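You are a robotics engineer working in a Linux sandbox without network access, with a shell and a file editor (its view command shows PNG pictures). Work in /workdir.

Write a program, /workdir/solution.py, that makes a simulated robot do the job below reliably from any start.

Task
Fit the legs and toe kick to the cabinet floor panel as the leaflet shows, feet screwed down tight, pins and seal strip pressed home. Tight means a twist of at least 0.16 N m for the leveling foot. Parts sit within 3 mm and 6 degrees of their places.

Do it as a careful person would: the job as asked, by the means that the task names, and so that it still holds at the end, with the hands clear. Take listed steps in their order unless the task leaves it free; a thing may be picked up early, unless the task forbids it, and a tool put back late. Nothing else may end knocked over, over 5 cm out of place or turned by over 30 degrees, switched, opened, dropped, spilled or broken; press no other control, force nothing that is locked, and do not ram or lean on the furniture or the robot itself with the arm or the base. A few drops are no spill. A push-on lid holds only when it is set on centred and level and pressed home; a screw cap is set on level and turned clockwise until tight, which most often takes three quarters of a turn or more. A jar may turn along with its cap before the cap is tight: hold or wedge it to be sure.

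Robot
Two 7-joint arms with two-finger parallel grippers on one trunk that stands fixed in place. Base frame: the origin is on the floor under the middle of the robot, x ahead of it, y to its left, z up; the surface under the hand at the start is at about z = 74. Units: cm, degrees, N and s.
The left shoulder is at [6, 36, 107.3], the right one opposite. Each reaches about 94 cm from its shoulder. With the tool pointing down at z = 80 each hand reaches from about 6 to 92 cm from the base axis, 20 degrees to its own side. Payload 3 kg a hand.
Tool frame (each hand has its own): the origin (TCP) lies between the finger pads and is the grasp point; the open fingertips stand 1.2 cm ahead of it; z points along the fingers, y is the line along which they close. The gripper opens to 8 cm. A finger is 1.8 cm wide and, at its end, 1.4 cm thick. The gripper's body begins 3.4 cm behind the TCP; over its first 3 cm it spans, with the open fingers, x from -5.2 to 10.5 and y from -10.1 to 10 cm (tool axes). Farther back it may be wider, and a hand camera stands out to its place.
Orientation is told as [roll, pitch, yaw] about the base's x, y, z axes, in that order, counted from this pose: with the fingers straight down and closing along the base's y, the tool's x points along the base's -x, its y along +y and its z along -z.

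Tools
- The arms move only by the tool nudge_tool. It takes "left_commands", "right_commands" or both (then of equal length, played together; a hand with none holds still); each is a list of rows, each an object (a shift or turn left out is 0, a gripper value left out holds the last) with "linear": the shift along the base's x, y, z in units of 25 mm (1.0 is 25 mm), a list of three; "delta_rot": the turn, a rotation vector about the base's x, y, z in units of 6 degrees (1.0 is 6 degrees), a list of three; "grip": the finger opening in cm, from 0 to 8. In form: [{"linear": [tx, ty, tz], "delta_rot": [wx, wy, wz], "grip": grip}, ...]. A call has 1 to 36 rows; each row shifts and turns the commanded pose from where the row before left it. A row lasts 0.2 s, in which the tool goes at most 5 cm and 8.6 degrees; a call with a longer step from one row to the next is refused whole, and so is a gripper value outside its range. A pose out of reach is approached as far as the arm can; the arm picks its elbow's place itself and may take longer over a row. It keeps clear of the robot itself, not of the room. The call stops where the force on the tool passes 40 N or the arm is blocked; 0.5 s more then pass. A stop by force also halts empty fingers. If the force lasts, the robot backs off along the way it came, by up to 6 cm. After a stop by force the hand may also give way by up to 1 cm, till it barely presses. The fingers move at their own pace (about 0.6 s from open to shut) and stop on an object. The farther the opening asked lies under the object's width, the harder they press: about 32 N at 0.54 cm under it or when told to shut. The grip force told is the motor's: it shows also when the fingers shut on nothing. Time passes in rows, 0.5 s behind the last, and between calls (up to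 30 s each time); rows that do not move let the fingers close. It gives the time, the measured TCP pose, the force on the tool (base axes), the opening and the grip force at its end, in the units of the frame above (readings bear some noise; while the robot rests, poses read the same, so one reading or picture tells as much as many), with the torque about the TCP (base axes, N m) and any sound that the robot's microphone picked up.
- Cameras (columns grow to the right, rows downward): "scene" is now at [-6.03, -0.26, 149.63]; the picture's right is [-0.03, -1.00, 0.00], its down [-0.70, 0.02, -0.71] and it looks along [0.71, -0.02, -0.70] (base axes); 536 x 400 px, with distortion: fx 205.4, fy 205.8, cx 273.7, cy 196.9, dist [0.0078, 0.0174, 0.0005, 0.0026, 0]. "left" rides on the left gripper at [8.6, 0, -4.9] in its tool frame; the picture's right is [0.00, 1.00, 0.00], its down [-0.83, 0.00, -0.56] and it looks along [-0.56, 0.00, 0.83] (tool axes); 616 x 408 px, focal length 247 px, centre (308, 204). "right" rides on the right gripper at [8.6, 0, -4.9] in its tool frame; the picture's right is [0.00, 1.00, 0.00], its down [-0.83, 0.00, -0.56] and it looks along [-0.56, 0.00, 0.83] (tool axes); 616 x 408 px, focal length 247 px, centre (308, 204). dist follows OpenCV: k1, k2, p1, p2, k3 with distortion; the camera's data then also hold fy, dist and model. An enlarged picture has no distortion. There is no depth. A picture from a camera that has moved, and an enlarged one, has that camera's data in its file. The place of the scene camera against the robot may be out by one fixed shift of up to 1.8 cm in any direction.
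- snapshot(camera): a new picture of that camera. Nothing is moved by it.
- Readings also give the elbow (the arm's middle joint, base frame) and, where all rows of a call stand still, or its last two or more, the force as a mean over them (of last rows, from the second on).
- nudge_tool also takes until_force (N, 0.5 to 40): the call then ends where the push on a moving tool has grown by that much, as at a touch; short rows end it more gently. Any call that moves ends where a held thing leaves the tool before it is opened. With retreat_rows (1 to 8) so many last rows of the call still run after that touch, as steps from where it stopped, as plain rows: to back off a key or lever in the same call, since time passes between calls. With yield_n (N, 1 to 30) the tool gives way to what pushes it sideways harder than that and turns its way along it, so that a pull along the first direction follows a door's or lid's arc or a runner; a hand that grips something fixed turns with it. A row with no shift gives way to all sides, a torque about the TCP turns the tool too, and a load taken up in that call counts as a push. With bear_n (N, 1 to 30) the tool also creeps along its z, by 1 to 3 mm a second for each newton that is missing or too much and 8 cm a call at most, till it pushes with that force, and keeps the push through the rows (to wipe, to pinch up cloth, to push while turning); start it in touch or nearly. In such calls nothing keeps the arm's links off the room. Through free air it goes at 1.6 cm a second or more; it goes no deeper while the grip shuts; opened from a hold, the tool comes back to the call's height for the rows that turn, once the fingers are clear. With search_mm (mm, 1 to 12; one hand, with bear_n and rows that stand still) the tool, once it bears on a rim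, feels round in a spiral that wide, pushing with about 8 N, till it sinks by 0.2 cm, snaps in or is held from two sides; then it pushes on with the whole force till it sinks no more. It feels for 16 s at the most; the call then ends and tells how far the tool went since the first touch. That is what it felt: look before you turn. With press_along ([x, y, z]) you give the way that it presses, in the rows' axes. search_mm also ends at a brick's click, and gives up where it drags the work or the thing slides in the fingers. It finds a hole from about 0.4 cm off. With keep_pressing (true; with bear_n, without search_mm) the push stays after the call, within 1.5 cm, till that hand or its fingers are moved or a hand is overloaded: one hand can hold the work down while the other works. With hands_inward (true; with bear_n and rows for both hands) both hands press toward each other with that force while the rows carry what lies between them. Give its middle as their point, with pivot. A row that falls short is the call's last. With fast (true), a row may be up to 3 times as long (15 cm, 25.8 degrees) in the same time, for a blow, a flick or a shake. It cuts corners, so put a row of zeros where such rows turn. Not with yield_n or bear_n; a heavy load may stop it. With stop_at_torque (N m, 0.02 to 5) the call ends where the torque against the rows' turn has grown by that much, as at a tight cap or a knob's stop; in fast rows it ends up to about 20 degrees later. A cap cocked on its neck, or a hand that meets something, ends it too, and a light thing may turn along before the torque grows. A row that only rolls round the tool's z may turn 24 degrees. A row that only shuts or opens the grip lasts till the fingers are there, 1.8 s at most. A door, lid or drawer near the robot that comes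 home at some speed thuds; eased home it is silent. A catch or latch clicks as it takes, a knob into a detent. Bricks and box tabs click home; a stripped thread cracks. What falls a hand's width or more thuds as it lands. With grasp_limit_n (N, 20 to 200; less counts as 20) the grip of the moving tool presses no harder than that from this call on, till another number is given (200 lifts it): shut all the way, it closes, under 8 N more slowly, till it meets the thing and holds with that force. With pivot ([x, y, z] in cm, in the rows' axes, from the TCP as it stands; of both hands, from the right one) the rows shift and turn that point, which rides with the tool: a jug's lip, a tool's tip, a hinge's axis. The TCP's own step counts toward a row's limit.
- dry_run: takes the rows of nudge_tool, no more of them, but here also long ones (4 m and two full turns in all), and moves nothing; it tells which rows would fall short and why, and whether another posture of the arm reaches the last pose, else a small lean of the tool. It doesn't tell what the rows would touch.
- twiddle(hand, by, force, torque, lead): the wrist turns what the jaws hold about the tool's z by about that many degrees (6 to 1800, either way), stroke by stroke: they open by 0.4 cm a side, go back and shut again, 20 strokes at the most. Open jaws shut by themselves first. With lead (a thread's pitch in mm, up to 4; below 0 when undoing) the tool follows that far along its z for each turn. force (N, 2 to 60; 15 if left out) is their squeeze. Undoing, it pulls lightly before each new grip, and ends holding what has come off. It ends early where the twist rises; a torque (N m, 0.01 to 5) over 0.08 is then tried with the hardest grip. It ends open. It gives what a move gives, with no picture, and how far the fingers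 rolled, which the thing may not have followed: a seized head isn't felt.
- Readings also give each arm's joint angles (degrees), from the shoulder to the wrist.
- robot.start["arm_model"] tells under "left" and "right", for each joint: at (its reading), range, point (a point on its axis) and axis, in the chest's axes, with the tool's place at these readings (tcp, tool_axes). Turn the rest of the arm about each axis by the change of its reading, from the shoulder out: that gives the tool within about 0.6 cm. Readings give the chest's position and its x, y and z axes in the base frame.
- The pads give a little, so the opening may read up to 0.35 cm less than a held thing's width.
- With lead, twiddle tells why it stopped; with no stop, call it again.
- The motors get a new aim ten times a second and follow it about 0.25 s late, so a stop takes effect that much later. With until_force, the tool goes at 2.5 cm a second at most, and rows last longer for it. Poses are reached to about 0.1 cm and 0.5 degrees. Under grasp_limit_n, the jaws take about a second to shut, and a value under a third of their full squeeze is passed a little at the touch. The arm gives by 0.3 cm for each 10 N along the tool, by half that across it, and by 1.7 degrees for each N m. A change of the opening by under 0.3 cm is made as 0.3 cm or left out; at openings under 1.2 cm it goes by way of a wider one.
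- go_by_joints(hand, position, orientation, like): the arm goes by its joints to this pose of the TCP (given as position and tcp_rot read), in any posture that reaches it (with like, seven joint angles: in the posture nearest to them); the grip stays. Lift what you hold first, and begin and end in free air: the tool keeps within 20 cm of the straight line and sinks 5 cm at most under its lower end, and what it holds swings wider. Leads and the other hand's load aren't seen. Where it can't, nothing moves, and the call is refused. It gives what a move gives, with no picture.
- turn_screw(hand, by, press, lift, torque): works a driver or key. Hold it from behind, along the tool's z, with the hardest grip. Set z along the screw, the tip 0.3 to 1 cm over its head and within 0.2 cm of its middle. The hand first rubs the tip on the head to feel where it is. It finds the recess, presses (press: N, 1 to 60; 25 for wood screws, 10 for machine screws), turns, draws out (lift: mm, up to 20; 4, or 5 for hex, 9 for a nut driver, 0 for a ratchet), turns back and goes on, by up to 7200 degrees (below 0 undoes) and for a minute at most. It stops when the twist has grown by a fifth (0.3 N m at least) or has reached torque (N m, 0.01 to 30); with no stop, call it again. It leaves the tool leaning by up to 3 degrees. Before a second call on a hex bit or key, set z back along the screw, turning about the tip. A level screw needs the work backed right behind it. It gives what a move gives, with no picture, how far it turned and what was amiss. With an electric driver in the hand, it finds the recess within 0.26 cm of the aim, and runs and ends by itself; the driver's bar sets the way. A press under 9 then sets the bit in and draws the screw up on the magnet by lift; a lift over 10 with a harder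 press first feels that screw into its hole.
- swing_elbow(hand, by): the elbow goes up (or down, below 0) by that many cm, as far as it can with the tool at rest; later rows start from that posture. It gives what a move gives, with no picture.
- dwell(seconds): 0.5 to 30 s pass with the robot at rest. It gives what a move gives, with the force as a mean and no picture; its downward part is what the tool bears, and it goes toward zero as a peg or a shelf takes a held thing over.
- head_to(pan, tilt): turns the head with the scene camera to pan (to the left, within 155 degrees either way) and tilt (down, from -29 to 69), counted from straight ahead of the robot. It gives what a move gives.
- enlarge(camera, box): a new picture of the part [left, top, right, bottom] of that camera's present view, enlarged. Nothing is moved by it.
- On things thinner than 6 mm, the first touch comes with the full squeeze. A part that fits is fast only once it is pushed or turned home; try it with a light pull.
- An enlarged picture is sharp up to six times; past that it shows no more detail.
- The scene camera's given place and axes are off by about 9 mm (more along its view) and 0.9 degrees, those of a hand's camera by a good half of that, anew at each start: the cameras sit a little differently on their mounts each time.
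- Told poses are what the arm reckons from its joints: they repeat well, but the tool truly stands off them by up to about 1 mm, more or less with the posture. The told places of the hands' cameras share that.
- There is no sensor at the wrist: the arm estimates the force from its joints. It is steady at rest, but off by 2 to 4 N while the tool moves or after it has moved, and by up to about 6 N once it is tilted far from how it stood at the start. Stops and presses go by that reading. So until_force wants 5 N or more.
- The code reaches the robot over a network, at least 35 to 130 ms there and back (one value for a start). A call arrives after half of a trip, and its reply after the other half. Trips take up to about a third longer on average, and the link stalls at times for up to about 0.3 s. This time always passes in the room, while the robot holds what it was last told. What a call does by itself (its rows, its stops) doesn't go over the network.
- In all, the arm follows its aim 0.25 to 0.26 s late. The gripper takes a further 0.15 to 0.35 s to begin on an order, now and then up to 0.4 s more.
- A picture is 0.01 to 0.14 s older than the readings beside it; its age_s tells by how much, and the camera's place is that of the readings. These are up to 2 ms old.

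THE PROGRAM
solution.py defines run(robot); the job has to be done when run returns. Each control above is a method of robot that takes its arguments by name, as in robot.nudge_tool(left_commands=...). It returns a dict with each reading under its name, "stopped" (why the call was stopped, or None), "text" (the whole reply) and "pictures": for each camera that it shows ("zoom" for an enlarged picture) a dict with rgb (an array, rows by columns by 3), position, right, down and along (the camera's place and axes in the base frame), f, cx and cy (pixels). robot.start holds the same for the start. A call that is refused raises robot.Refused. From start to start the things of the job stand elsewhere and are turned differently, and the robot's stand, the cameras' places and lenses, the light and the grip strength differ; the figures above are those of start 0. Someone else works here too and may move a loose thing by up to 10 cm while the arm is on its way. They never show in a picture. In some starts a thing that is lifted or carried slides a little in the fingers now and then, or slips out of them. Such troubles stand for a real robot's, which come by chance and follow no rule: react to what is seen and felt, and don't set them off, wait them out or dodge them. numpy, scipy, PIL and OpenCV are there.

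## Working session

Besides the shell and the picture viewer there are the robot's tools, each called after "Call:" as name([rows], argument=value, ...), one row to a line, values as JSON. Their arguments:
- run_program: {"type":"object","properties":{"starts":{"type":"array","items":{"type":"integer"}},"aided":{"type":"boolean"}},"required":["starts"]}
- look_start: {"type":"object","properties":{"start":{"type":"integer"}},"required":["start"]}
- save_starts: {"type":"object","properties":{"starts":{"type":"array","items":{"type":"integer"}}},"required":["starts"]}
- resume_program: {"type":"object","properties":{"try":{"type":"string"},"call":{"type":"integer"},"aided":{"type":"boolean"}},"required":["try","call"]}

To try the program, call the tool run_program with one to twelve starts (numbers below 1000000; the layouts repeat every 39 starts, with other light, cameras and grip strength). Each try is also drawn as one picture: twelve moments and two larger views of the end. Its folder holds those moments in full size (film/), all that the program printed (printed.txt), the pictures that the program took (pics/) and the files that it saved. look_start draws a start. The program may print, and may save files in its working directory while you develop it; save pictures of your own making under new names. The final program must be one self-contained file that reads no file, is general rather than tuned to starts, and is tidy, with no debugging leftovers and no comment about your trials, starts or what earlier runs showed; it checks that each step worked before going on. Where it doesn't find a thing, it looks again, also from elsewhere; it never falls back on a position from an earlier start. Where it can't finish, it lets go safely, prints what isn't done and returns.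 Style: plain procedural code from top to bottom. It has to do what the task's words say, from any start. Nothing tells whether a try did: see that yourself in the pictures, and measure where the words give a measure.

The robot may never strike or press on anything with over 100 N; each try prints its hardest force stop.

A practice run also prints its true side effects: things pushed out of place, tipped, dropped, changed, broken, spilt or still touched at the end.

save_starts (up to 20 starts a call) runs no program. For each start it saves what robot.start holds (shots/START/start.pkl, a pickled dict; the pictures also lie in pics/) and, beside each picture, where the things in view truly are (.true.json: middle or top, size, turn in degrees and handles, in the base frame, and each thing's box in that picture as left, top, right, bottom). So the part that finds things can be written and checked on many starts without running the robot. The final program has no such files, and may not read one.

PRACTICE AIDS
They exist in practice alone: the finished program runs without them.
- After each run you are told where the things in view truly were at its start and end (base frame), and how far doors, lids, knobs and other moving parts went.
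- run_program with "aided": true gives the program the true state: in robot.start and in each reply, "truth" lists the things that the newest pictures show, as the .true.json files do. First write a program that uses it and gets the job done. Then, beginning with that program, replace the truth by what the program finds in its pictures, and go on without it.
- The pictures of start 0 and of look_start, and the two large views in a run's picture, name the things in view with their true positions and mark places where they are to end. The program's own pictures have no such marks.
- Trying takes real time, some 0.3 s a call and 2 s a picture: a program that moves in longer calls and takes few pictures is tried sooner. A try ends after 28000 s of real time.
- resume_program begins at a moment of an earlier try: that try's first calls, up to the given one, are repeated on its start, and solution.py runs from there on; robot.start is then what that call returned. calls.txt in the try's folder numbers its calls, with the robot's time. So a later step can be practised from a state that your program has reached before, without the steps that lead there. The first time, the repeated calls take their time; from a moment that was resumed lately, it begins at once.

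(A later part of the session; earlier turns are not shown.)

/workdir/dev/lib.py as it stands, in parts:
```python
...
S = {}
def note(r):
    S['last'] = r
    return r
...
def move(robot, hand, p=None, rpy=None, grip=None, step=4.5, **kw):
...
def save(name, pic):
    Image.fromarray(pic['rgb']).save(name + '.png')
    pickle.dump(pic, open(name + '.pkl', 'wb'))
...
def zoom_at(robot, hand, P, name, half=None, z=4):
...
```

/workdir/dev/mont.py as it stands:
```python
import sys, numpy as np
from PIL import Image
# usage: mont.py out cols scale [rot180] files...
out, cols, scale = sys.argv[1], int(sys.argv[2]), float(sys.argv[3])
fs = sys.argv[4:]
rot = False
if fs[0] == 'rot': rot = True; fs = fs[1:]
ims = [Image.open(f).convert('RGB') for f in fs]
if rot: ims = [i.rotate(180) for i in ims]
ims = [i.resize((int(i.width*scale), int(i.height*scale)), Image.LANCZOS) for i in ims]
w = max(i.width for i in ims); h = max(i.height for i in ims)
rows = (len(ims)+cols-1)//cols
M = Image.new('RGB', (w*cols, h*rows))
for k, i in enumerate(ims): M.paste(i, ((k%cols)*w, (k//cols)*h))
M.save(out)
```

View /tmp/m.png

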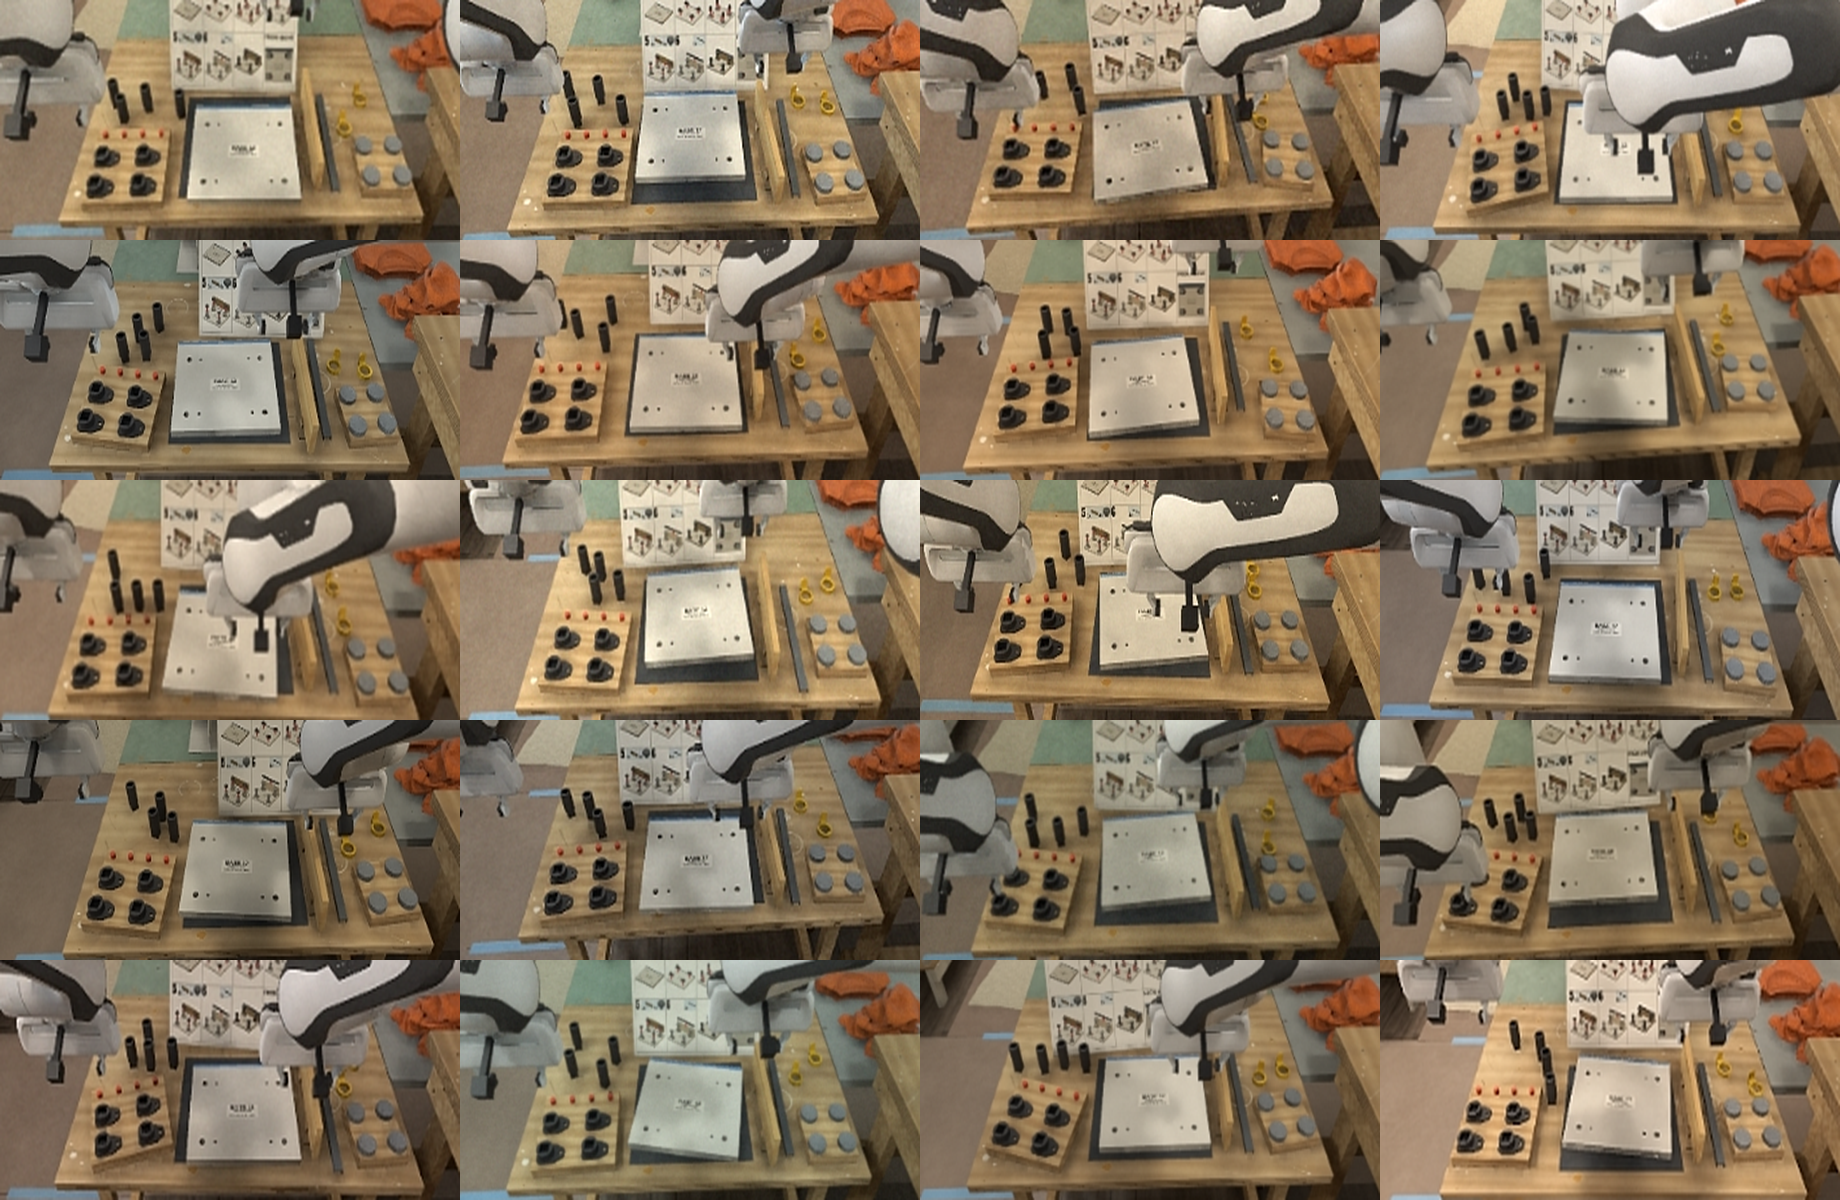

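```bash
cd /workdir && python3 - <<'EOF'
import pickle,numpy as np
from scipy.spatial.transform import Rotation as Rot
R0=np.diag([-1.,1,-1])
np.set_printoptions(precision=3,suppress=True,linewidth=200)
for s in range(8):
    d=pickle.load(open(f'shots/{s}/start.pkl','rb'))
    o=[]
    for h in ('left','right'):
        R=Rot.from_euler('xyz',d[h+'_tcp_rot'],degrees=True).as_matrix()@R0
        p=d['pictures'][h]
        o.append(np.r_[R.T@(p['position']-d[h+'_position']),R.T@p['along'],R.T@p['right']])
    print(s,*o)
EOF
cat dev/lib.py > solution.py; cat >> solution.py <<'EOF'
def shot(robot, hand, name):
    pic = robot.snapshot(camera=hand)['pictures'][hand]
    pic['reading'] = {k: v for k, v in S['last'].items() if k.startswith(hand)}
    save(name, pic)
def run(robot):
    note(robot.start)
    k = 0
    move(robot, 'right', [45, -45, 105], [0, 0, 0])
    for hand, s in (('left', 1), ('right', -1)):
        move(robot, hand, [66, 4 * s, 100], [0, 0, 0])
        for p, rpy in [([66, 4, 100], [0, 0, 0]), ([66, 4, 100], [0, 0, 45]), ([66, 4, 100], [0, 0, 90]), ([66, 4, 100], [0, 0, 0]), ([66, 4, 100], [0, 0, -60]), ([66, 4, 100], [0, 0, -120]),
                       ([66, 4, 90], [0, 0, -120]), ([66, 4, 90], [0, 0, -60]), ([66, 4, 90], [0, 0, 0]), ([66, 4, 90], [0, 0, 60]), ([66, 4, 95], [0, 20, 0]), ([66, 4, 95], [20, 0, 0]), ([66, 4, 95], [-20, 0, 0]),
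                       ([58, 10, 84], [0, 0, 0]), ([76, 10, 84], [0, 0, 0])]:
            r = move(robot, hand, [p[0], p[1] * s, p[2]], [rpy[0] * s, rpy[1], rpy[2] * s])
            r = note(robot.dwell(seconds=0.5))
            print(hand, r[hand + '_position'], r[hand + '_tcp_rot'], r[hand + '_joint angles'])
            shot(robot, hand, 'cal_%s_%02d' % (hand, k)); k += 1
        move(robot, hand, [66, 10 * s, 100], [0, 0, 0])
        move(robot, hand, [45, 45 * s, 105], [0, 0, 0])
    move(robot, 'left', [72, 2, 100], [0, 0, 0])
    r = move(robot, 'left', [72, -1.9, 78], [0, 0, 0], grip=8)
    r = move(robot, 'left', [72, -1.9, 76], [0, 0, 0], step=0.2, until_force=6)
    print(r['text'])
    r = note(robot.nudge_tool(left_commands=[{'linear': [0, 0, 0]}] * 5 + [{'linear': [-0.12, 0, 0]}] * 20, bear_n=20))
    print(r['text'])
    r = move(robot, 'left', [66, 0, 95], [0, 0, 0])
    print(r['text'])
EOF
```

```text
0 [ 8.659  0.046 -4.905 -0.563  0.001  0.827  0.     1.    -0.001] [ 8.49   0.03  -4.78  -0.564 -0.001  0.826 -0.001  1.     0.   ]
1 [ 8.65   0.02  -4.89  -0.563  0.     0.826  0.     1.    -0.   ] [ 8.512  0.034 -4.825 -0.562  0.     0.827  0.001  1.     0.   ]
2 [ 8.53  -0.01  -4.91  -0.562  0.     0.827 -0.     1.    -0.001] [ 8.728  0.005 -4.805 -0.563  0.001  0.827  0.     1.    -0.001]
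3 [ 8.63   0.03  -4.91  -0.562  0.002  0.827  0.001  1.    -0.002] [ 8.5   -0.01  -4.82  -0.562  0.002  0.827  0.001  1.    -0.002]
4 [ 8.62   0.06  -4.92  -0.563  0.001  0.827 -0.     1.    -0.002] [ 8.51  -0.09  -4.78  -0.562  0.001  0.827 -0.001  1.    -0.001]
5 [ 8.65   0.01  -4.88  -0.563 -0.001  0.826  0.     1.     0.001] [ 8.51   0.05  -4.78  -0.563 -0.001  0.826 -0.     1.     0.001]
6 [ 8.66  -0.02  -4.9   -0.563 -0.002  0.827 -0.001  1.     0.002] [ 8.56   0.115 -4.81  -0.562 -0.002  0.827 -0.     1.     0.002]
7 [ 8.639  0.068 -4.895 -0.563 -0.001  0.827 -0.002  1.     0.   ] [ 8.5   -0.02  -4.78  -0.562 -0.002  0.827 -0.002  1.     0.001]
```

Call:
run_program(starts=[0], aided=true)

```text
start 0: the program ran to its end; ended at 124 s after 102 calls; force stops 0; side effects: none; picture: runs/006_start0/film.png
truly, at the start (base frame, cm): cabinet floor panel middle [69.0, -1.9, 74.9], turned -91.0 degrees; leg socket middle [57.3, 36.9, 77.1], turned -89.0 degrees; cabinet leg middle [86.1, 39.8, 77.6], turned -75.0 degrees; leg socket middle [57.5, 25.4, 77.1], turned -89.0 degrees; cabinet leg middle [80.3, 35.9, 77.6], turned -95.0 degrees; leg socket middle [65.3, 37.0, 77.1], turned -89.0 degrees; cabinet leg middle [84.1, 29.0, 77.6], turned -58.0 degrees; leg socket middle [65.5, 25.5, 77.1], turned -89.0 degrees; cabinet leg middle [81.8, 18.0, 77.6], turned -57.0 degrees; toe kick clip middle [76.3, -32.8, 75.7], turned -88.0 degrees; toe kick clip middle [86.3, -40.1, 75.7], turned -77.0 degrees; toe kick board middle [72.7, -22.1, 78.7], turned 0.0 degrees; locking pin middle [72.3, 39.2, 76.3], turned -89.0 degrees; leveling foot middle [59.0, -36.2, 76.3], turned -90.0 degrees; locking pin middle [72.4, 33.7, 76.3], turned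 -89.0 degrees; leveling foot middle [58.9, -44.4, 76.3], turned -90.0 degrees
truly, at the end (base frame, cm): cabinet floor panel middle [68.7, -1.9, 74.9], turned -91.0 degrees; leg socket middle [57.3, 36.9, 77.1], turned -89.0 degrees; cabinet leg middle [86.1, 39.8, 77.6], turned -75.0 degrees; leg socket middle [57.5, 25.4, 77.1], turned -89.0 degrees; cabinet leg middle [80.3, 35.9, 77.6], turned -95.0 degrees; leg socket middle [65.3, 37.0, 77.1], turned -89.0 degrees; cabinet leg middle [84.1, 29.0, 77.6], turned -58.0 degrees; leg socket middle [65.5, 25.5, 77.1], turned -89.0 degrees; cabinet leg middle [81.8, 18.0, 77.6], turned -57.0 degrees; toe kick clip middle [76.3, -32.8, 75.7], turned -88.0 degrees; toe kick clip middle [86.3, -40.1, 75.7], turned -77.0 degrees; toe kick board middle [72.7, -22.1, 78.7], turned 0.0 degrees; leveling foot middle [59.0, -36.2, 76.3], turned -90.0 degrees; leveling foot middle [58.9, -44.4, 76.3], turned -90.0 degrees; leveling foot middle [67.5, -36.3, 76.3], turned -90.0 degrees; locking pin middle [72.5, 22.7, 76.3], turned -89.0 degrees
as far along as the tool got
time: 116.3
left_position: [72.03, -1.98, 76.95]
left_tcp_rot: [0.0, 0.0, 0.3]
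left_contact_force: [2.9, -1.1, 1.5]
left_torque: [0.16, 0.26, -0.23]
left_opening: 7.99
left_finger_force: 0.0
left_joint angles: [26.0, 62.9, 6.0, 64.8, -6.8, 52.7, 33.1]
left_elbow: [34.3, 21.3, 114.4]
right_position: [45.02, -44.96, 105.09]
right_tcp_rot: [0.1, 0.2, -0.2]
right_contact_force: [-0.7, -0.9, -1.4]
right_torque: [0.27, -0.18, -0.03]
right_opening: 7.99
right_finger_force: 0.0
right_joint angles: [4.0, -25.3, -16.2, 146.7, -8.0, 58.3, -6.2]
right_elbow: [-0.2, -38.7, 139.31]
left joints allow a turn about the tool's z of: [260.0, -100.0]
chest position: [-0.01, -0.01, 107.3]
chest axes: [[1.0, 0.0, 0.0], [0.0, 1.0, 0.0], [0.0, 0.0, 1.0]]
head pan, tilt: [-1.4, 44.4]
stopped in row 9 (left hand): the force on the tool changed by as much as was asked; the commanded pose now lies on the row's line, as far along as the tool got
time: 122.1
left_position: [66.79, -1.94, 76.98]
left_tcp_rot: [0.0, -1.0, 0.3]
left_contact_force: [12.7, -0.3, 20.2]
left_torque: [0.53, 0.1, -0.45]
left_opening: 7.99
left_finger_force: 0.2
left_joint angles: [27.4, 53.1, 5.7, 83.5, -7.5, 42.9, 36.5]
left_elbow: [32.4, 21.4, 119.7]
right_position: [45.0, -44.96, 105.1]
right_tcp_rot: [0.1, 0.2, -0.2]
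right_contact_force: [-0.5, -0.9, -1.2]
right_torque: [0.27, -0.17, -0.03]
right_opening: 7.99
right_finger_force: 0.1
right_joint angles: [4.0, -25.3, -16.2, 146.7, -8.0, 58.3, -6.2]
right_elbow: [-0.2, -38.7, 139.31]
left joints allow a turn about the tool's z of: [270.0, -110.0]
chest position: [-0.03, -0.01, 107.3]
chest axes: [[1.0, 0.0, 0.0002], [0.0, 1.0, 0.0], [-0.0002, 0.0, 1.0]]
head pan, tilt: [-1.4, 44.4]
time: 123.6
left_position: [65.12, 0.07, 93.62]
left_tcp_rot: [-0.3, 0.8, 0.1]
left_contact_force: [2.6, -3.0, 0.9]
left_torque: [0.4, 0.2, -0.31]
left_opening: 7.99
left_finger_force: 0.0
left_joint angles: [24.6, 33.5, 7.9, 91.0, -4.4, 56.4, 33.9]
left_elbow: [27.6, 24.9, 129.1]
right_position: [45.02, -44.96, 105.09]
right_tcp_rot: [0.1, 0.2, -0.2]
right_contact_force: [0.6, -0.4, -2.1]
right_torque: [0.13, -0.24, 0.05]
right_opening: 7.99
right_finger_force: 0.0
right_joint angles: [4.0, -25.3, -16.2, 146.7, -8.0, 58.3, -6.2]
right_elbow: [-0.2, -38.7, 139.31]
left joints allow a turn about the tool's z of: [260.0, -90.0]
chest position: [0.0, -0.01, 107.3]
chest axes: [[1.0, 0.0, 0.0], [0.0, 1.0, 0.0], [0.0, 0.0, 1.0]]
head pan, tilt: [-1.4, 44.4]
```

```bash
cd /workdir/runs/006_start0; cat printed.txt | head -32; python3 - <<'EOF'
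import pickle,numpy as np,glob
from scipy.spatial.transform import Rotation as Rot
R0=np.diag([-1.,1,-1])
np.set_printoptions(precision=3,suppress=True,linewidth=200)
for f in sorted(glob.glob('cal_*.pkl')):
    p=pickle.load(open(f,'rb')); h=f.split('_')[1]; d=p['reading']
    R=Rot.from_euler('xyz',d[h+'_tcp_rot'],degrees=True).as_matrix()@R0
    e=p['position']-d[h+'_position']-R@[8.6,0,-4.9]
    print(f,R.T@(p['position']-d[h+'_position']),e,R.T@p['along'],R.T@p['right'])
EOF
python3 ../../dev/mont.py /tmp/m.png 5 0.6 cal_left_*.png
```

```text
left [66.06, 4.09, 100.03] [0.0, -0.4, -0.1] [15.8, 27.2, 14.6, 92.2, -7.7, 61.3, 32.5]
left [65.99, 3.98, 99.99] [-0.2, 0.2, 45.2] [21.6, 26.7, 7.7, 92.1, -3.7, 61.3, 75.5]
left [65.99, 3.94, 100.02] [0.1, -0.3, 90.1] [27.5, 26.8, 0.7, 91.6, -0.6, 61.8, 118.6]
left [65.95, 4.1, 100.01] [0.0, 0.2, 0.0] [16.6, 27.2, 13.6, 92.0, -6.9, 61.9, 32.0]
left [66.0, 4.01, 100.04] [0.0, 0.2, -60.0] [9.6, 28.4, 22.3, 91.5, -11.8, 62.5, -25.0]
left [66.02, 4.06, 99.91] [0.1, -0.2, -120.0] [2.1, 30.2, 31.4, 91.7, -17.0, 62.8, -82.1]
left [65.97, 3.98, 90.06] [0.1, -0.2, -120.0] [2.8, 37.8, 29.8, 95.4, -22.3, 52.7, -78.8]
left [65.97, 3.94, 89.97] [-0.3, 0.1, -60.2] [11.8, 35.6, 19.1, 95.5, -13.9, 51.5, -23.9]
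left [66.04, 4.06, 89.93] [-0.1, 0.4, 0.0] [20.8, 34.3, 8.3, 95.7, -5.8, 50.7, 31.3]
left [65.91, 3.93, 90.04] [0.1, -0.1, 59.9] [30.3, 33.8, -2.5, 96.1, 1.7, 50.2, 87.1]
left [66.03, 4.09, 94.95] [0.2, 20.0, 0.3] [18.4, 43.0, 10.6, 71.1, 1.7, 84.3, 27.1]
left [65.98, 3.92, 95.03] [19.9, 0.1, -0.3] [30.3, 36.6, 2.9, 82.3, -19.2, 73.2, 40.0]
left [66.0, 4.02, 95.01] [-19.9, 0.0, 0.2] [9.1, 27.5, 17.8, 103.2, 14.6, 42.9, 14.4]
left [57.95, 10.08, 84.03] [0.1, -0.2, -0.2] [20.2, 25.9, 6.2, 120.8, -5.1, 33.5, 29.8]
left [75.98, 9.95, 83.91] [0.1, 0.0, 0.2] [17.2, 51.8, 4.5, 74.0, -4.5, 54.4, 22.8]
right [66.04, -4.0, 100.01] [0.0, 0.0, 0.0] [20.6, 26.9, 8.9, 91.9, -4.6, 61.5, 30.8]
right [65.95, -4.02, 100.04] [0.1, -0.1, -45.0] [26.2, 26.5, 2.2, 92.2, -1.2, 61.2, 73.8]
right [65.95, -3.99, 99.97] [0.1, 0.0, -89.9] [31.8, 26.6, -4.4, 92.3, 2.2, 61.1, 116.8]
right [65.97, -3.98, 99.97] [0.1, -0.1, 0.1] [20.8, 26.8, 8.7, 92.2, -4.4, 61.2, 30.7]
right [66.02, -4.01, 99.94] [-0.1, 0.0, 59.9] [13.5, 27.7, 17.5, 91.9, -9.3, 61.7, -26.3]
right [65.99, -3.98, 100.02] [-0.2, 0.2, 120.1] [6.1, 29.0, 26.7, 91.9, -14.5, 62.3, -83.5]
right [65.96, -4.03, 89.98] [0.1, 0.0, 120.1] [7.4, 36.5, 24.2, 95.6, -18.0, 51.9, -81.4]
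right [66.06, -4.02, 90.03] [0.1, 0.1, 59.9] [16.3, 34.7, 13.6, 95.6, -10.0, 50.9, -26.0]
right [65.99, -4.01, 90.0] [0.1, -0.3, 0.0] [25.4, 33.7, 3.1, 96.4, -2.4, 49.7, 29.5]
right [65.97, -4.0, 90.04] [0.0, 0.2, -60.0] [34.3, 34.0, -7.2, 96.1, 5.5, 50.3, 84.8]
right [66.02, -4.07, 94.97] [-0.4, 19.8, -0.2] [21.6, 42.6, 6.0, 71.2, 4.4, 84.2, 25.6]
right [65.97, -3.95, 95.05] [-19.6, 0.1, 0.2] [33.6, 36.4, -1.6, 82.6, -16.2, 72.4, 38.5]
right [66.02, -3.96, 94.99] [19.7, 0.0, -0.3] [13.5, 27.2, 12.9, 102.9, 17.6, 43.4, 12.8]
right [58.01, -10.01, 84.0] [0.3, 0.2, 0.3] [23.9, 25.9, 2.6, 120.5, -1.4, 33.7, 27.0]
right [76.01, -10.04, 83.96] [0.1, -0.2, 0.0] [19.4, 51.5, 1.3, 74.6, -1.2, 53.7, 20.9]
stopped stopped in row 9 (left hand): the force on the tool changed by as much as was asked; the commanded pose now lies on the row's line, as far along as the tool got
time: 116.3
cal_left_00.pkl [ 8.666  0.005 -4.911] [-0.066  0.005  0.01 ] [-0.563  0.     0.827] [ 0.  1. -0.]
cal_left_01.pkl [ 8.658  0.056 -4.89 ] [-0.08  -0.002 -0.01 ] [-0.564  0.     0.826] [-0.  1. -0.]
cal_left_02.pkl [ 8.554  0.054 -4.915] [-0.054  0.046  0.015] [-0.562 -0.     0.827] [0.    1.    0.001]
cal_left_03.pkl [ 8.647  0.04  -4.89 ] [-0.047  0.04  -0.01 ] [-0.562 -0.001  0.827] [-0.001  1.     0.   ]
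cal_left_04.pkl [ 8.634 -0.025 -4.92 ] [-0.039  0.017  0.02 ] [-0.562  0.     0.827] [-0.     1.    -0.001]
cal_left_05.pkl [ 8.603 -0.061 -4.91 ] [-0.051  0.033  0.01 ] [-0.562  0.001  0.827] [ 0.     1.    -0.001]
cal_left_06.pkl [ 8.572 -0.055 -4.88 ] [-0.061  0.003 -0.02 ] [-0.562  0.001  0.827] [ 0.  1. -0.]
cal_left_07.pkl [ 8.646 -0.057 -4.905] [-0.073  0.012  0.005] [-0.562  0.001  0.827] [-0.     1.    -0.002]
cal_left_08.pkl [ 8.654  0.031 -4.88 ] [-0.054  0.031 -0.02 ] [-0.564  0.     0.826] [-0.001  1.    -0.001]
cal_left_09.pkl [ 8.589  0.064 -4.865] [-0.05   0.042 -0.035] [-0.563 -0.002  0.826] [-0.001  1.     0.002]
cal_left_10.pkl [ 8.668  0.021 -4.869] [-0.075  0.021 -0.006] [-0.563 -0.     0.826] [-0.001  1.    -0.   ]
cal_left_11.pkl [ 8.66   0.027 -4.909] [-0.059  0.023  0.018] [-0.564 -0.     0.826] [-0.  1.  0.]
cal_left_12.pkl [ 8.684  0.004 -4.925] [-0.084  0.012  0.023] [-0.563 -0.     0.826] [-0.001  1.    -0.001]
cal_left_13.pkl [ 8.643  0.028 -4.88 ] [-0.043  0.028 -0.02 ] [-0.563 -0.001  0.827] [-0.001  1.     0.001]
cal_left_14.pkl [ 8.67   0.049 -4.92 ] [-0.07   0.049  0.02 ] [-0.562 -0.     0.827] [-0.001  1.    -0.   ]
cal_right_15.pkl [ 8.5   0.02 -4.77] [ 0.1   0.02 -0.13] [-0.564 -0.001  0.826] [-0.001  1.    -0.   ]
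cal_right_16.pkl [ 8.541  0.1   -4.825] [ 0.113  0.029 -0.075] [-0.562  0.001  0.827] [ 0.     1.    -0.001]
cal_right_17.pkl [ 8.64   0.123 -4.79 ] [ 0.124  0.04  -0.11 ] [-0.562  0.001  0.827] [-0.001  1.    -0.002]
cal_right_18.pkl [ 8.502  0.033 -4.805] [ 0.099  0.034 -0.095] [-0.563 -0.001  0.826] [-0.001  1.     0.   ]
cal_right_19.pkl [ 8.518 -0.069 -4.8  ] [ 0.1    0.036 -0.1  ] [-0.563 -0.001  0.827] [-0.001  1.     0.001]
cal_right_20.pkl [ 8.612 -0.109 -4.8  ] [ 0.1    0.044 -0.1  ] [-0.562 -0.001  0.827] [-0.001  1.     0.001]
cal_right_21.pkl [ 8.655 -0.107 -4.79 ] [ 0.12   0.006 -0.11 ] [-0.562 -0.001  0.827] [-0.     1.     0.002]
cal_right_22.pkl [ 8.517 -0.069 -4.785] [ 0.101  0.037 -0.115] [-0.563 -0.001  0.827] [0.001 1.    0.001]
cal_right_23.pkl [ 8.485  0.048 -4.774] [ 0.116  0.049 -0.125] [-0.563 -0.     0.826] [0.001 1.    0.001]
cal_right_24.pkl [ 8.554  0.114 -4.8  ] [ 0.121  0.017 -0.1  ] [-0.563  0.001  0.827] [-0.001  1.    -0.001]
cal_right_25.pkl [ 8.472  0.024 -4.815] [ 0.092  0.023 -0.123] [-0.563  0.001  0.826] [-0.     1.    -0.001]
cal_right_26.pkl [ 8.492  0.036 -4.816] [ 0.108  0.006 -0.091] [-0.562 -0.     0.827] [-0.001  1.    -0.   ]
cal_right_27.pkl [ 8.472 -0.028 -4.8  ] [ 0.129  0.007 -0.103] [-0.563  0.     0.826] [-0.001  1.    -0.001]
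cal_right_28.pkl [ 8.477  0.009 -4.8  ] [ 0.123  0.011 -0.1  ] [-0.563 -0.     0.827] [0. 1. 0.]
cal_right_29.pkl [ 8.503  0.018 -4.79 ] [ 0.097  0.019 -0.11 ] [-0.563  0.001  0.826] [ 0.     1.    -0.001]
```

View /tmp/m.png

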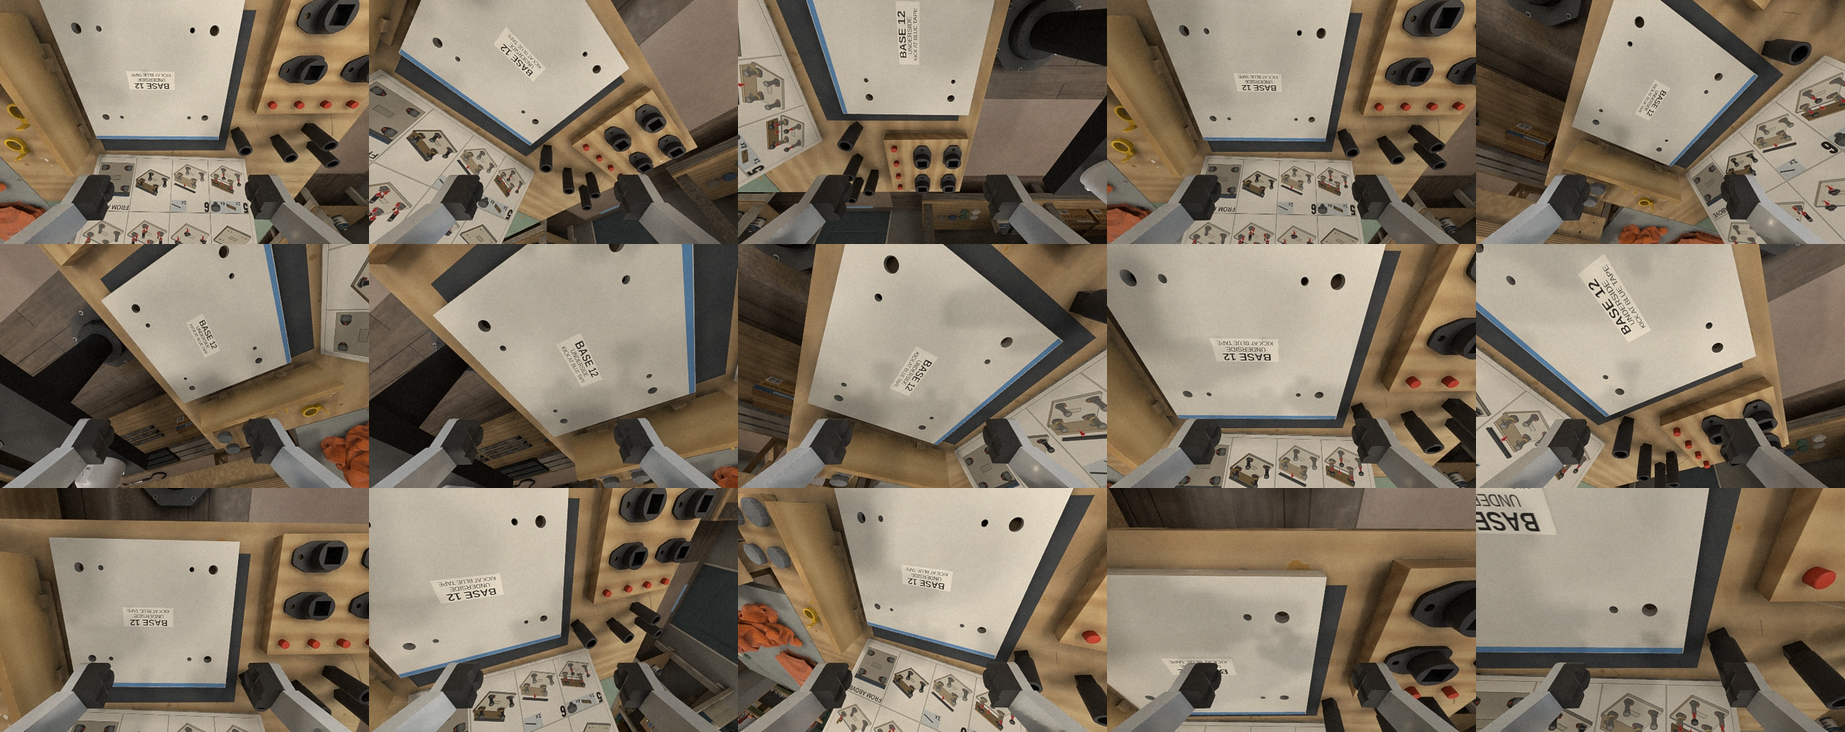

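```bash
cd /workdir && cat > dev/vis0.py <<'EOF'
import numpy as np, cv2, pickle, glob
from scipy.spatial.transform import Rotation as Rot
from scipy.optimize import least_squares
from scipy.ndimage import map_coordinates, gaussian_filter1d
np.set_printoptions(precision=3,suppress=True,linewidth=200)
def view(pic, cal=np.zeros(6)):
    A = np.array([pic['right'], pic['down'], pic['along']], float).T
    A = Rot.from_matrix(A).as_matrix()
    return dict(rgb=pic['rgb'], C=pic['position'] + A @ cal[:3], R=A @ Rot.from_rotvec(cal[3:]).as_matrix(), f=pic['f'], c=np.array([pic['cx'], pic['cy']]) - 0.5)
def proj(v, P):
    d = (np.asarray(P, float) - v['C']) @ v['R']
    return v['c'] + v['f'] * d[..., :2] / d[..., 2:]
def back(v, uv, z):
    uv = np.asarray(uv, float)
    d = np.concatenate([(uv - v['c']) / v['f'], np.ones(uv.shape[:-1] + (1,))], -1) @ v['R'].T
    return v['C'] + d * ((z - v['C'][2]) / d[..., 2:])
def edges(img, uv, n, rad):
    t = np.arange(-rad - 2, rad + 2.01, 0.5)
    q = uv[:, None] + t[None, :, None] * n[:, None]
    pr = map_coordinates(img, [q[..., 1], q[..., 0]], order=1, mode='nearest')
    g = gaussian_filter1d(pr, 1.5, axis=1, order=1)[:, 3:-3]; t = t[3:-3]
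    k = np.clip(g.argmax(1), 1, len(t) - 2); i = np.arange(len(k))
    a, b, c = g[i, k - 1], g[i, k], g[i, k + 1]
    off = t[k] + 0.5 * np.clip(0.5 * (a - c) / np.minimum(a - 2 * b + c, -1e-9), -1, 1)
    return uv + off[:, None] * n, b
def circle(v, img, c, r, z, rads=(4, 2, 1.5)):
    a = np.linspace(0, 2 * np.pi, 40, endpoint=False); D = np.c_[np.cos(a), np.sin(a), 0 * a]
    c = np.array(c[:2], float)
    for rad in rads:
        P = np.r_[c, z] + r * D; uv = proj(v, P)
        tg = np.roll(uv, -1, 0) - np.roll(uv, 1, 0); n = np.c_[tg[:, 1], -tg[:, 0]]; n /= np.linalg.norm(n, axis=1)[:, None]
        if ((uv - uv.mean(0)) * n).sum() < 0: n = -n
        e, s = edges(img, uv, n, rad)
        Q = back(v, e, z)[:, :2]
        o = least_squares(lambda x: np.linalg.norm(Q - x[:2], axis=1) - x[2], np.r_[c, r], loss='soft_l1', f_scale=0.02)
        c, r = o.x[:2], o.x[2]
    return c, r, np.std(o.fun)
EOF
cat > dev/ba0.py <<'EOF'
from vis0 import *
fs = sorted(glob.glob('../runs/006_start0/cal_*.pkl'))
obs = []
pics = [pickle.load(open(f, 'rb')) for f in fs]
def blobs(v):
    g = v['rgb'].astype(np.float32).mean(2)
    bg = cv2.morphologyEx(g, cv2.MORPH_CLOSE, np.ones((41, 41), np.uint8))
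    n, lab, st, ce = cv2.connectedComponentsWithStats((g < 0.65 * bg).astype(np.uint8))
    out = []
    for i in range(1, n):
        if st[i, 4] < 12 or st[i, 4] > 3000: continue
        ys, xs = np.nonzero(lab == i); P = back(v, np.c_[xs, ys], 75.8)[:, :2]
        w = np.sqrt(np.abs(np.linalg.eigvalsh(np.cov(P.T)))) * 2
        if w[0] > 0.3 and w[1] < 1.0 and w[0] > 0.75 * w[1]: out.append((P.mean(0), w.mean()))
    return out
v = view(pics[0]); print([(a, round(b, 2)) for a, b in blobs(v)])
H = np.array([[x, y] for x in (-10, 8.5) for y in (-11.4, -8, 8, 11.4)]) + [69, -1.9]
for k, p in enumerate(pics):
    v = view(p); g = v['rgb'].astype(np.float32).mean(2)
    for c, r in blobs(v):
        d = np.linalg.norm(H - c, axis=1); j = d.argmin()
        if d[j] > 1.7: continue
        c, r, e = circle(v, g, c, r, 75.8)
        if e < 0.04: obs.append((k, j, proj(v, np.r_[c, 75.8]), r))
print(len(obs))
def res(x):
    out = []
    vs = [view(p, x[:6] if k < 15 else x[6:12]) for k, p in enumerate(pics)]
    for k, j, uv, r in obs:
        P = np.r_[x[12 + 2 * j:14 + 2 * j], x[28]] + (x[29:32] if k >= 15 else 0)
        out.append(proj(vs[k], P) - uv)
    return np.concatenate(out)
o = least_squares(res, np.r_[np.zeros(12), H.ravel(), 75.8, 0, 0, 0], loss='soft_l1', f_scale=0.3)
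x = o.x
print('cal', x[:3], np.degrees(x[3:6]), x[6:9], np.degrees(x[9:12]), 'z', x[28], 'right off', x[29:32])
Hh = x[12:28].reshape(-1, 2); print(Hh)
e = o.fun.reshape(-1, 2); print('rms', e.std(0))
for k in range(30): print(k, [e[i].round(2).tolist() for i in range(len(obs)) if obs[i][0] == k][:4])
print([np.median([r for k, j, uv, r in obs if j == J]).round(3) for J in range(8)])
ax = (Hh[3] - Hh[0]) + (Hh[7] - Hh[4]); yaw = np.arctan2(ax[1], ax[0]) - np.pi / 2; print(np.degrees(yaw))
print((Hh - [69, -1.9]) @ np.array([[np.cos(yaw), -np.sin(yaw)], [np.sin(yaw), np.cos(yaw)]]))
pickle.dump(x, open('cal0.pkl', 'wb'))
EOF
cd dev && python3 ba0.py
```

```text
[(array([ 58.48 , -13.859]), np.float64(0.8)), (array([ 58.531, -10.16 ]), np.float64(0.44)), (array([58.866,  9.143]), np.float64(0.79)), (array([58.809,  5.45 ]), np.float64(0.44)), (array([67.216, -0.047]), np.float64(0.43)), (array([68.392, -3.072]), np.float64(0.63)), (array([68.472, -0.816]), np.float64(0.61)), (array([68.583,  0.418]), np.float64(0.68)), (array([ 76.025, -14.235]), np.float64(0.8)), (array([ 76.046, -10.506]), np.float64(0.42)), (array([76.316,  8.851]), np.float64(0.78)), (array([76.303,  5.15 ]), np.float64(0.43))]
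191
cal [0.185 0.226 1.002] [ 0.304  0.606 -0.095] [ 0.133 -0.026 -0.765] [-0.416  0.057 -0.239] z 75.76967354937078 right off [ 0.327  0.025 -0.061]
[[ 59.184 -12.954]
 [ 59.222  -9.352]
 [ 59.385   5.85 ]
 [ 59.423   9.456]
 [ 76.18  -13.131]
 [ 76.219  -9.527]
 [ 76.389   5.668]
 [ 76.428   9.27 ]]
rms [0.145 0.106]
0 [[0.14, -0.0], [0.17, 0.08], [0.07, 0.04], [0.17, 0.11]]
1 [[-0.11, 0.09], [-0.15, -0.03], [0.01, 0.21], [-0.04, -0.02]]
2 [[0.13, -0.02], [0.04, 0.03], [0.17, -0.06], [0.06, -0.05]]
3 [[-0.0, 0.0], [-0.08, -0.0], [-0.11, -0.08], [-0.05, 0.06]]
4 [[-0.24, 0.0], [-0.06, -0.05], [-0.16, -0.0], [-0.18, 0.04]]
5 [[-0.08, -0.02], [-0.1, -0.09], [0.03, -0.06], [0.01, -0.11]]
6 [[-0.12, -0.04], [-0.2, -0.15], [-0.25, -0.11], [-0.05, 0.12]]
7 [[0.38, 0.28], [0.33, 0.16], [-0.02, 0.18], [-0.02, 0.16]]
8 [[-0.27, -0.12], [-0.11, -0.18], [-0.22, -0.08], [-0.15, -0.2]]
9 [[-0.29, -0.23], [0.06, -0.27], [0.03, -0.24], [-0.02, -0.01]]
10 [[0.2, -0.01], [0.17, -0.05], [0.08, -0.12], [0.27, -0.18]]
11 [[0.05, 0.05], [0.05, 0.1], [0.06, -0.13]]
12 [[0.27, 0.21], [0.2, 0.11], [-0.03, 0.14], [0.08, 0.3]]
13 [[-0.08, 0.0], [-0.2, 0.03], [-0.1, 0.09], [-0.04, 0.07]]
14 [[0.19, 0.34]]
15 [[-0.05, -0.04], [0.11, -0.05], [0.05, -0.1], [0.05, -0.08]]
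16 [[-0.22, -0.11], [-0.05, -0.08], [-0.01, -0.06], [0.01, -0.04]]
17 [[-0.15, 0.19], [-0.36, 0.14], [-0.2, 0.24], [-0.1, 0.11]]
18 [[0.15, 0.01], [0.13, 0.01], [0.05, -0.01], [0.0, -0.05]]
19 [[-0.16, -0.14], [-0.04, -0.12], [-0.11, 0.01], [-0.05, 0.01]]
20 [[0.47, 0.1], [0.22, -0.1], [0.24, -0.11], [0.23, -0.06]]
21 [[0.04, 0.01], [-0.01, -0.01], [0.04, 0.02], [-0.26, -0.04]]
22 [[-0.33, -0.06], [-0.14, -0.02], [-0.1, 0.03], [-0.06, 0.13]]
23 [[-0.32, 0.01], [-0.27, -0.09], [-0.1, 0.05], [-0.12, 0.02]]
24 [[0.01, -0.15], [0.05, -0.03], [0.17, 0.05], [0.15, 0.15]]
25 [[0.03, 0.04], [0.17, 0.04], [0.21, -0.04], [0.12, -0.0]]
26 [[0.1, 0.1], [0.14, 0.08], [0.01, 0.1], [-0.02, 0.02]]
27 [[0.11, -0.07], [0.08, -0.04], [0.1, -0.06], [0.1, -0.06]]
28 [[0.05, -0.07], [0.14, -0.05], [-0.04, -0.17], [-0.05, -0.13]]
29 [[0.1, 0.08], [0.05, 0.11], [-0.26, 0.16], [-0.04, 0.11]]
[np.float64(0.749), np.float64(0.408), np.float64(0.408), np.float64(0.773), np.float64(0.742), np.float64(0.408), np.float64(0.404), np.float64(0.766)]
-0.6229262599324771
[[ -9.696 -11.16 ]
 [ -9.697  -7.558]
 [ -9.699   7.645]
 [ -9.7    11.251]
 [  7.301 -11.153]
 [  7.302  -7.548]
 [  7.306   7.648]
 [  7.306  11.25 ]]
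```

```bash
cd /workdir/dev && cat >> ba0.py <<'EOF'
print('--- with lens')
def res2(x):
    out = []
    vs = [view(p, x[:6] if k < 15 else x[6:12]) for k, p in enumerate(pics)]
    for k, j, uv, r in obs:
        P = np.r_[x[12 + 2 * j:14 + 2 * j], x[28]] + (x[29:32] if k >= 15 else 0)
        L = x[32:36] if k < 15 else x[36:40]
        d = (P - vs[k]['C']) @ vs[k]['R']; m = d[:2] / d[2]
        out.append(vs[k]['c'] + L[1:3] + (247 + L[0]) * m * (1 + L[3] * m @ m) - uv)
    return np.concatenate(out)
o = least_squares(res2, np.r_[x, np.zeros(8)], loss='soft_l1', f_scale=0.3); x = o.x
print('cal', x[:3], np.degrees(x[3:6]), x[6:9], np.degrees(x[9:12]), 'z', x[28], 'right off', x[29:32], 'lens', x[32:40], o.fun.std())
EOF
python3 ba0.py | tail -2
```

```text
--- with lens
cal [0.179 0.235 0.979] [ 0.243  0.594 -0.096] [ 0.128 -0.02  -0.782] [-0.443  0.035 -0.241] z 75.77191240377584 right off [ 0.327  0.024 -0.058] lens [ 0.328 -0.117  0.365 -0.001  0.019 -0.155  0.16   0.001] 0.1212359851623293
```

```bash
cd /workdir/dev && cat > rect.py <<'EOF'
from vis0 import *
X = pickle.load(open('cal0.pkl', 'rb'))
CAL = {'left': X[:6], 'right': X[6:12]}
def load(f, hand): return view(pickle.load(open(f, 'rb')), CAL[hand])
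def rectify(v, O, U, V, hu, hv, s=80, gamma=0.6, label=''):
    """plane through O spanned by U (image right) and V (image up)"""
    a = np.arange(-hu * s, hu * s) / s; b = -np.arange(-hv * s, hv * s) / s
    P = np.array(O, float) + a[None, :, None] * np.array(U, float) + b[:, None, None] * np.array(V, float)
    uv = proj(v, P).astype(np.float32)
    im = cv2.remap(v['rgb'], uv[..., 0], uv[..., 1], cv2.INTER_CUBIC)
    im = (255 * (im / 255.) ** gamma).astype(np.uint8)
    ov = im.copy()
    for k in range(-int(hu), int(hu) + 1):
        x = int(round((k + hu) * s)); cv2.line(ov, (x, 0), (x, 9999), (0, 255, 255) if k else (255, 0, 255), 1)
    for k in range(-int(hv), int(hv) + 1):
        y = int(round((hv - k) * s)); cv2.line(ov, (0, y), (9999, y), (0, 255, 255) if k else (255, 0, 255), 1)
    im = cv2.addWeighted(im, 0.7, ov, 0.3, 0)
    cv2.putText(im, label, (3, 15), 0, 0.5, (255, 255, 255), 1)
    return im
def tile(ims, cols, out='/tmp/m.png'):
    h = max(i.shape[0] for i in ims); w = max(i.shape[1] for i in ims)
    M = np.zeros((h * ((len(ims) + cols - 1) // cols), w * cols, 3), np.uint8)
    for k, i in enumerate(ims): M[k // cols * h:k // cols * h + i.shape[0], k % cols * w:k % cols * w + i.shape[1]] = i
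    cv2.imwrite(out, M[..., ::-1])
EOF
cd /workdir; cat dev/lib.py > solution.py; cat >> solution.py <<'EOF'
def shot(robot, hand, name):
    note(robot.dwell(seconds=0.5))
    pic = robot.snapshot(camera=hand)['pictures'][hand]
    pic['reading'] = {k: v for k, v in S['last'].items() if k.startswith(hand)}
    save(name, pic)
def go(robot, hand, p=None, rpy=None, **kw):
    r = move(robot, hand, p, rpy, **kw)
    print(hand, p, r[hand + '_position'], r[hand + '_tcp_rot'], r[hand + '_contact_force'], r[hand + '_opening'], r[hand + '_finger_force'])
    return r
def grip(robot, hand, g, **kw):
    r = note(robot.nudge_tool(**{hand + '_commands': [{'grip': g}]}, **kw))
    print('grip', r[hand + '_opening'], r[hand + '_finger_force'], r[hand + '_contact_force'])
    return r
def show(robot, name, centre):
    # the right camera looks at what the left hand holds, or the other way round
    for k, (hand, z) in enumerate((('left', 2.2), ('right', 3.5))):
        zoom_at(robot, hand, centre, name + '_' + hand, z=z)
def run(robot):
    note(robot.start)
    go(robot, 'right', [52, -22, 100], [0, 0, 0])
    go(robot, 'right', [58, -8, 101], [55, 0, 0])
    go(robot, 'right', [58, -8, 101], None)
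    r = note(robot.go_by_joints(hand='right', position=[58, -6, 100], orientation=[0, -55, 90]))
    print(r['text'])
    shot(robot, 'right', 'rview')
    for name, p, z, w in (('sock', [57.5, 26.55], 78.6, 6), ('pin', [72.4, 33.7], 77.7, 3), ('leg', [80.3, 35.9], 80.2, 5)):
        go(robot, 'left', p + [90], [0, 0, 0], grip=w)
        zoom_at(robot, 'left', p + [77], name + '_top', z=3)
        go(robot, 'left', p + [z + 3], [0, 0, 0])
        go(robot, 'left', p + [z], [0, 0, 0], step=0.5, until_force=10)
        grip(robot, 'left', 0)
        shot(robot, 'left', name + '_grasp')
        go(robot, 'left', p + [z + 4], [0, 0, 0], step=0.5)
        go(robot, 'left', p + [95], [0, 0, 0])
        go(robot, 'left', [58, 12, 101], [0, 0, 0])
        shot(robot, 'left', name + '_held')
        show(robot, name, [58, 12, 101 - (3 if name == 'leg' else 1)])
        go(robot, 'left', None, [0, 0, 45])
        go(robot, 'left', None, [0, 0, 90] if name != 'leg' else [0, 0, -60])
        zoom_at(robot, 'right', [58, 12, 101 - (3 if name == 'leg' else 1)], name + '_right2', z=3.5)
        go(robot, 'left', p + [95], [0, 0, 0])
        go(robot, 'left', p + [z + 4], [0, 0, 0])
        go(robot, 'left', p + [z + 3], [0, 0, 0])
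        go(robot, 'left', p + [z], [0, 0, 0], step=0.3, until_force=8)
        grip(robot, 'left', w)
        go(robot, 'left', p + [92], [0, 0, 0])
EOF
```

```text
(no output)
```

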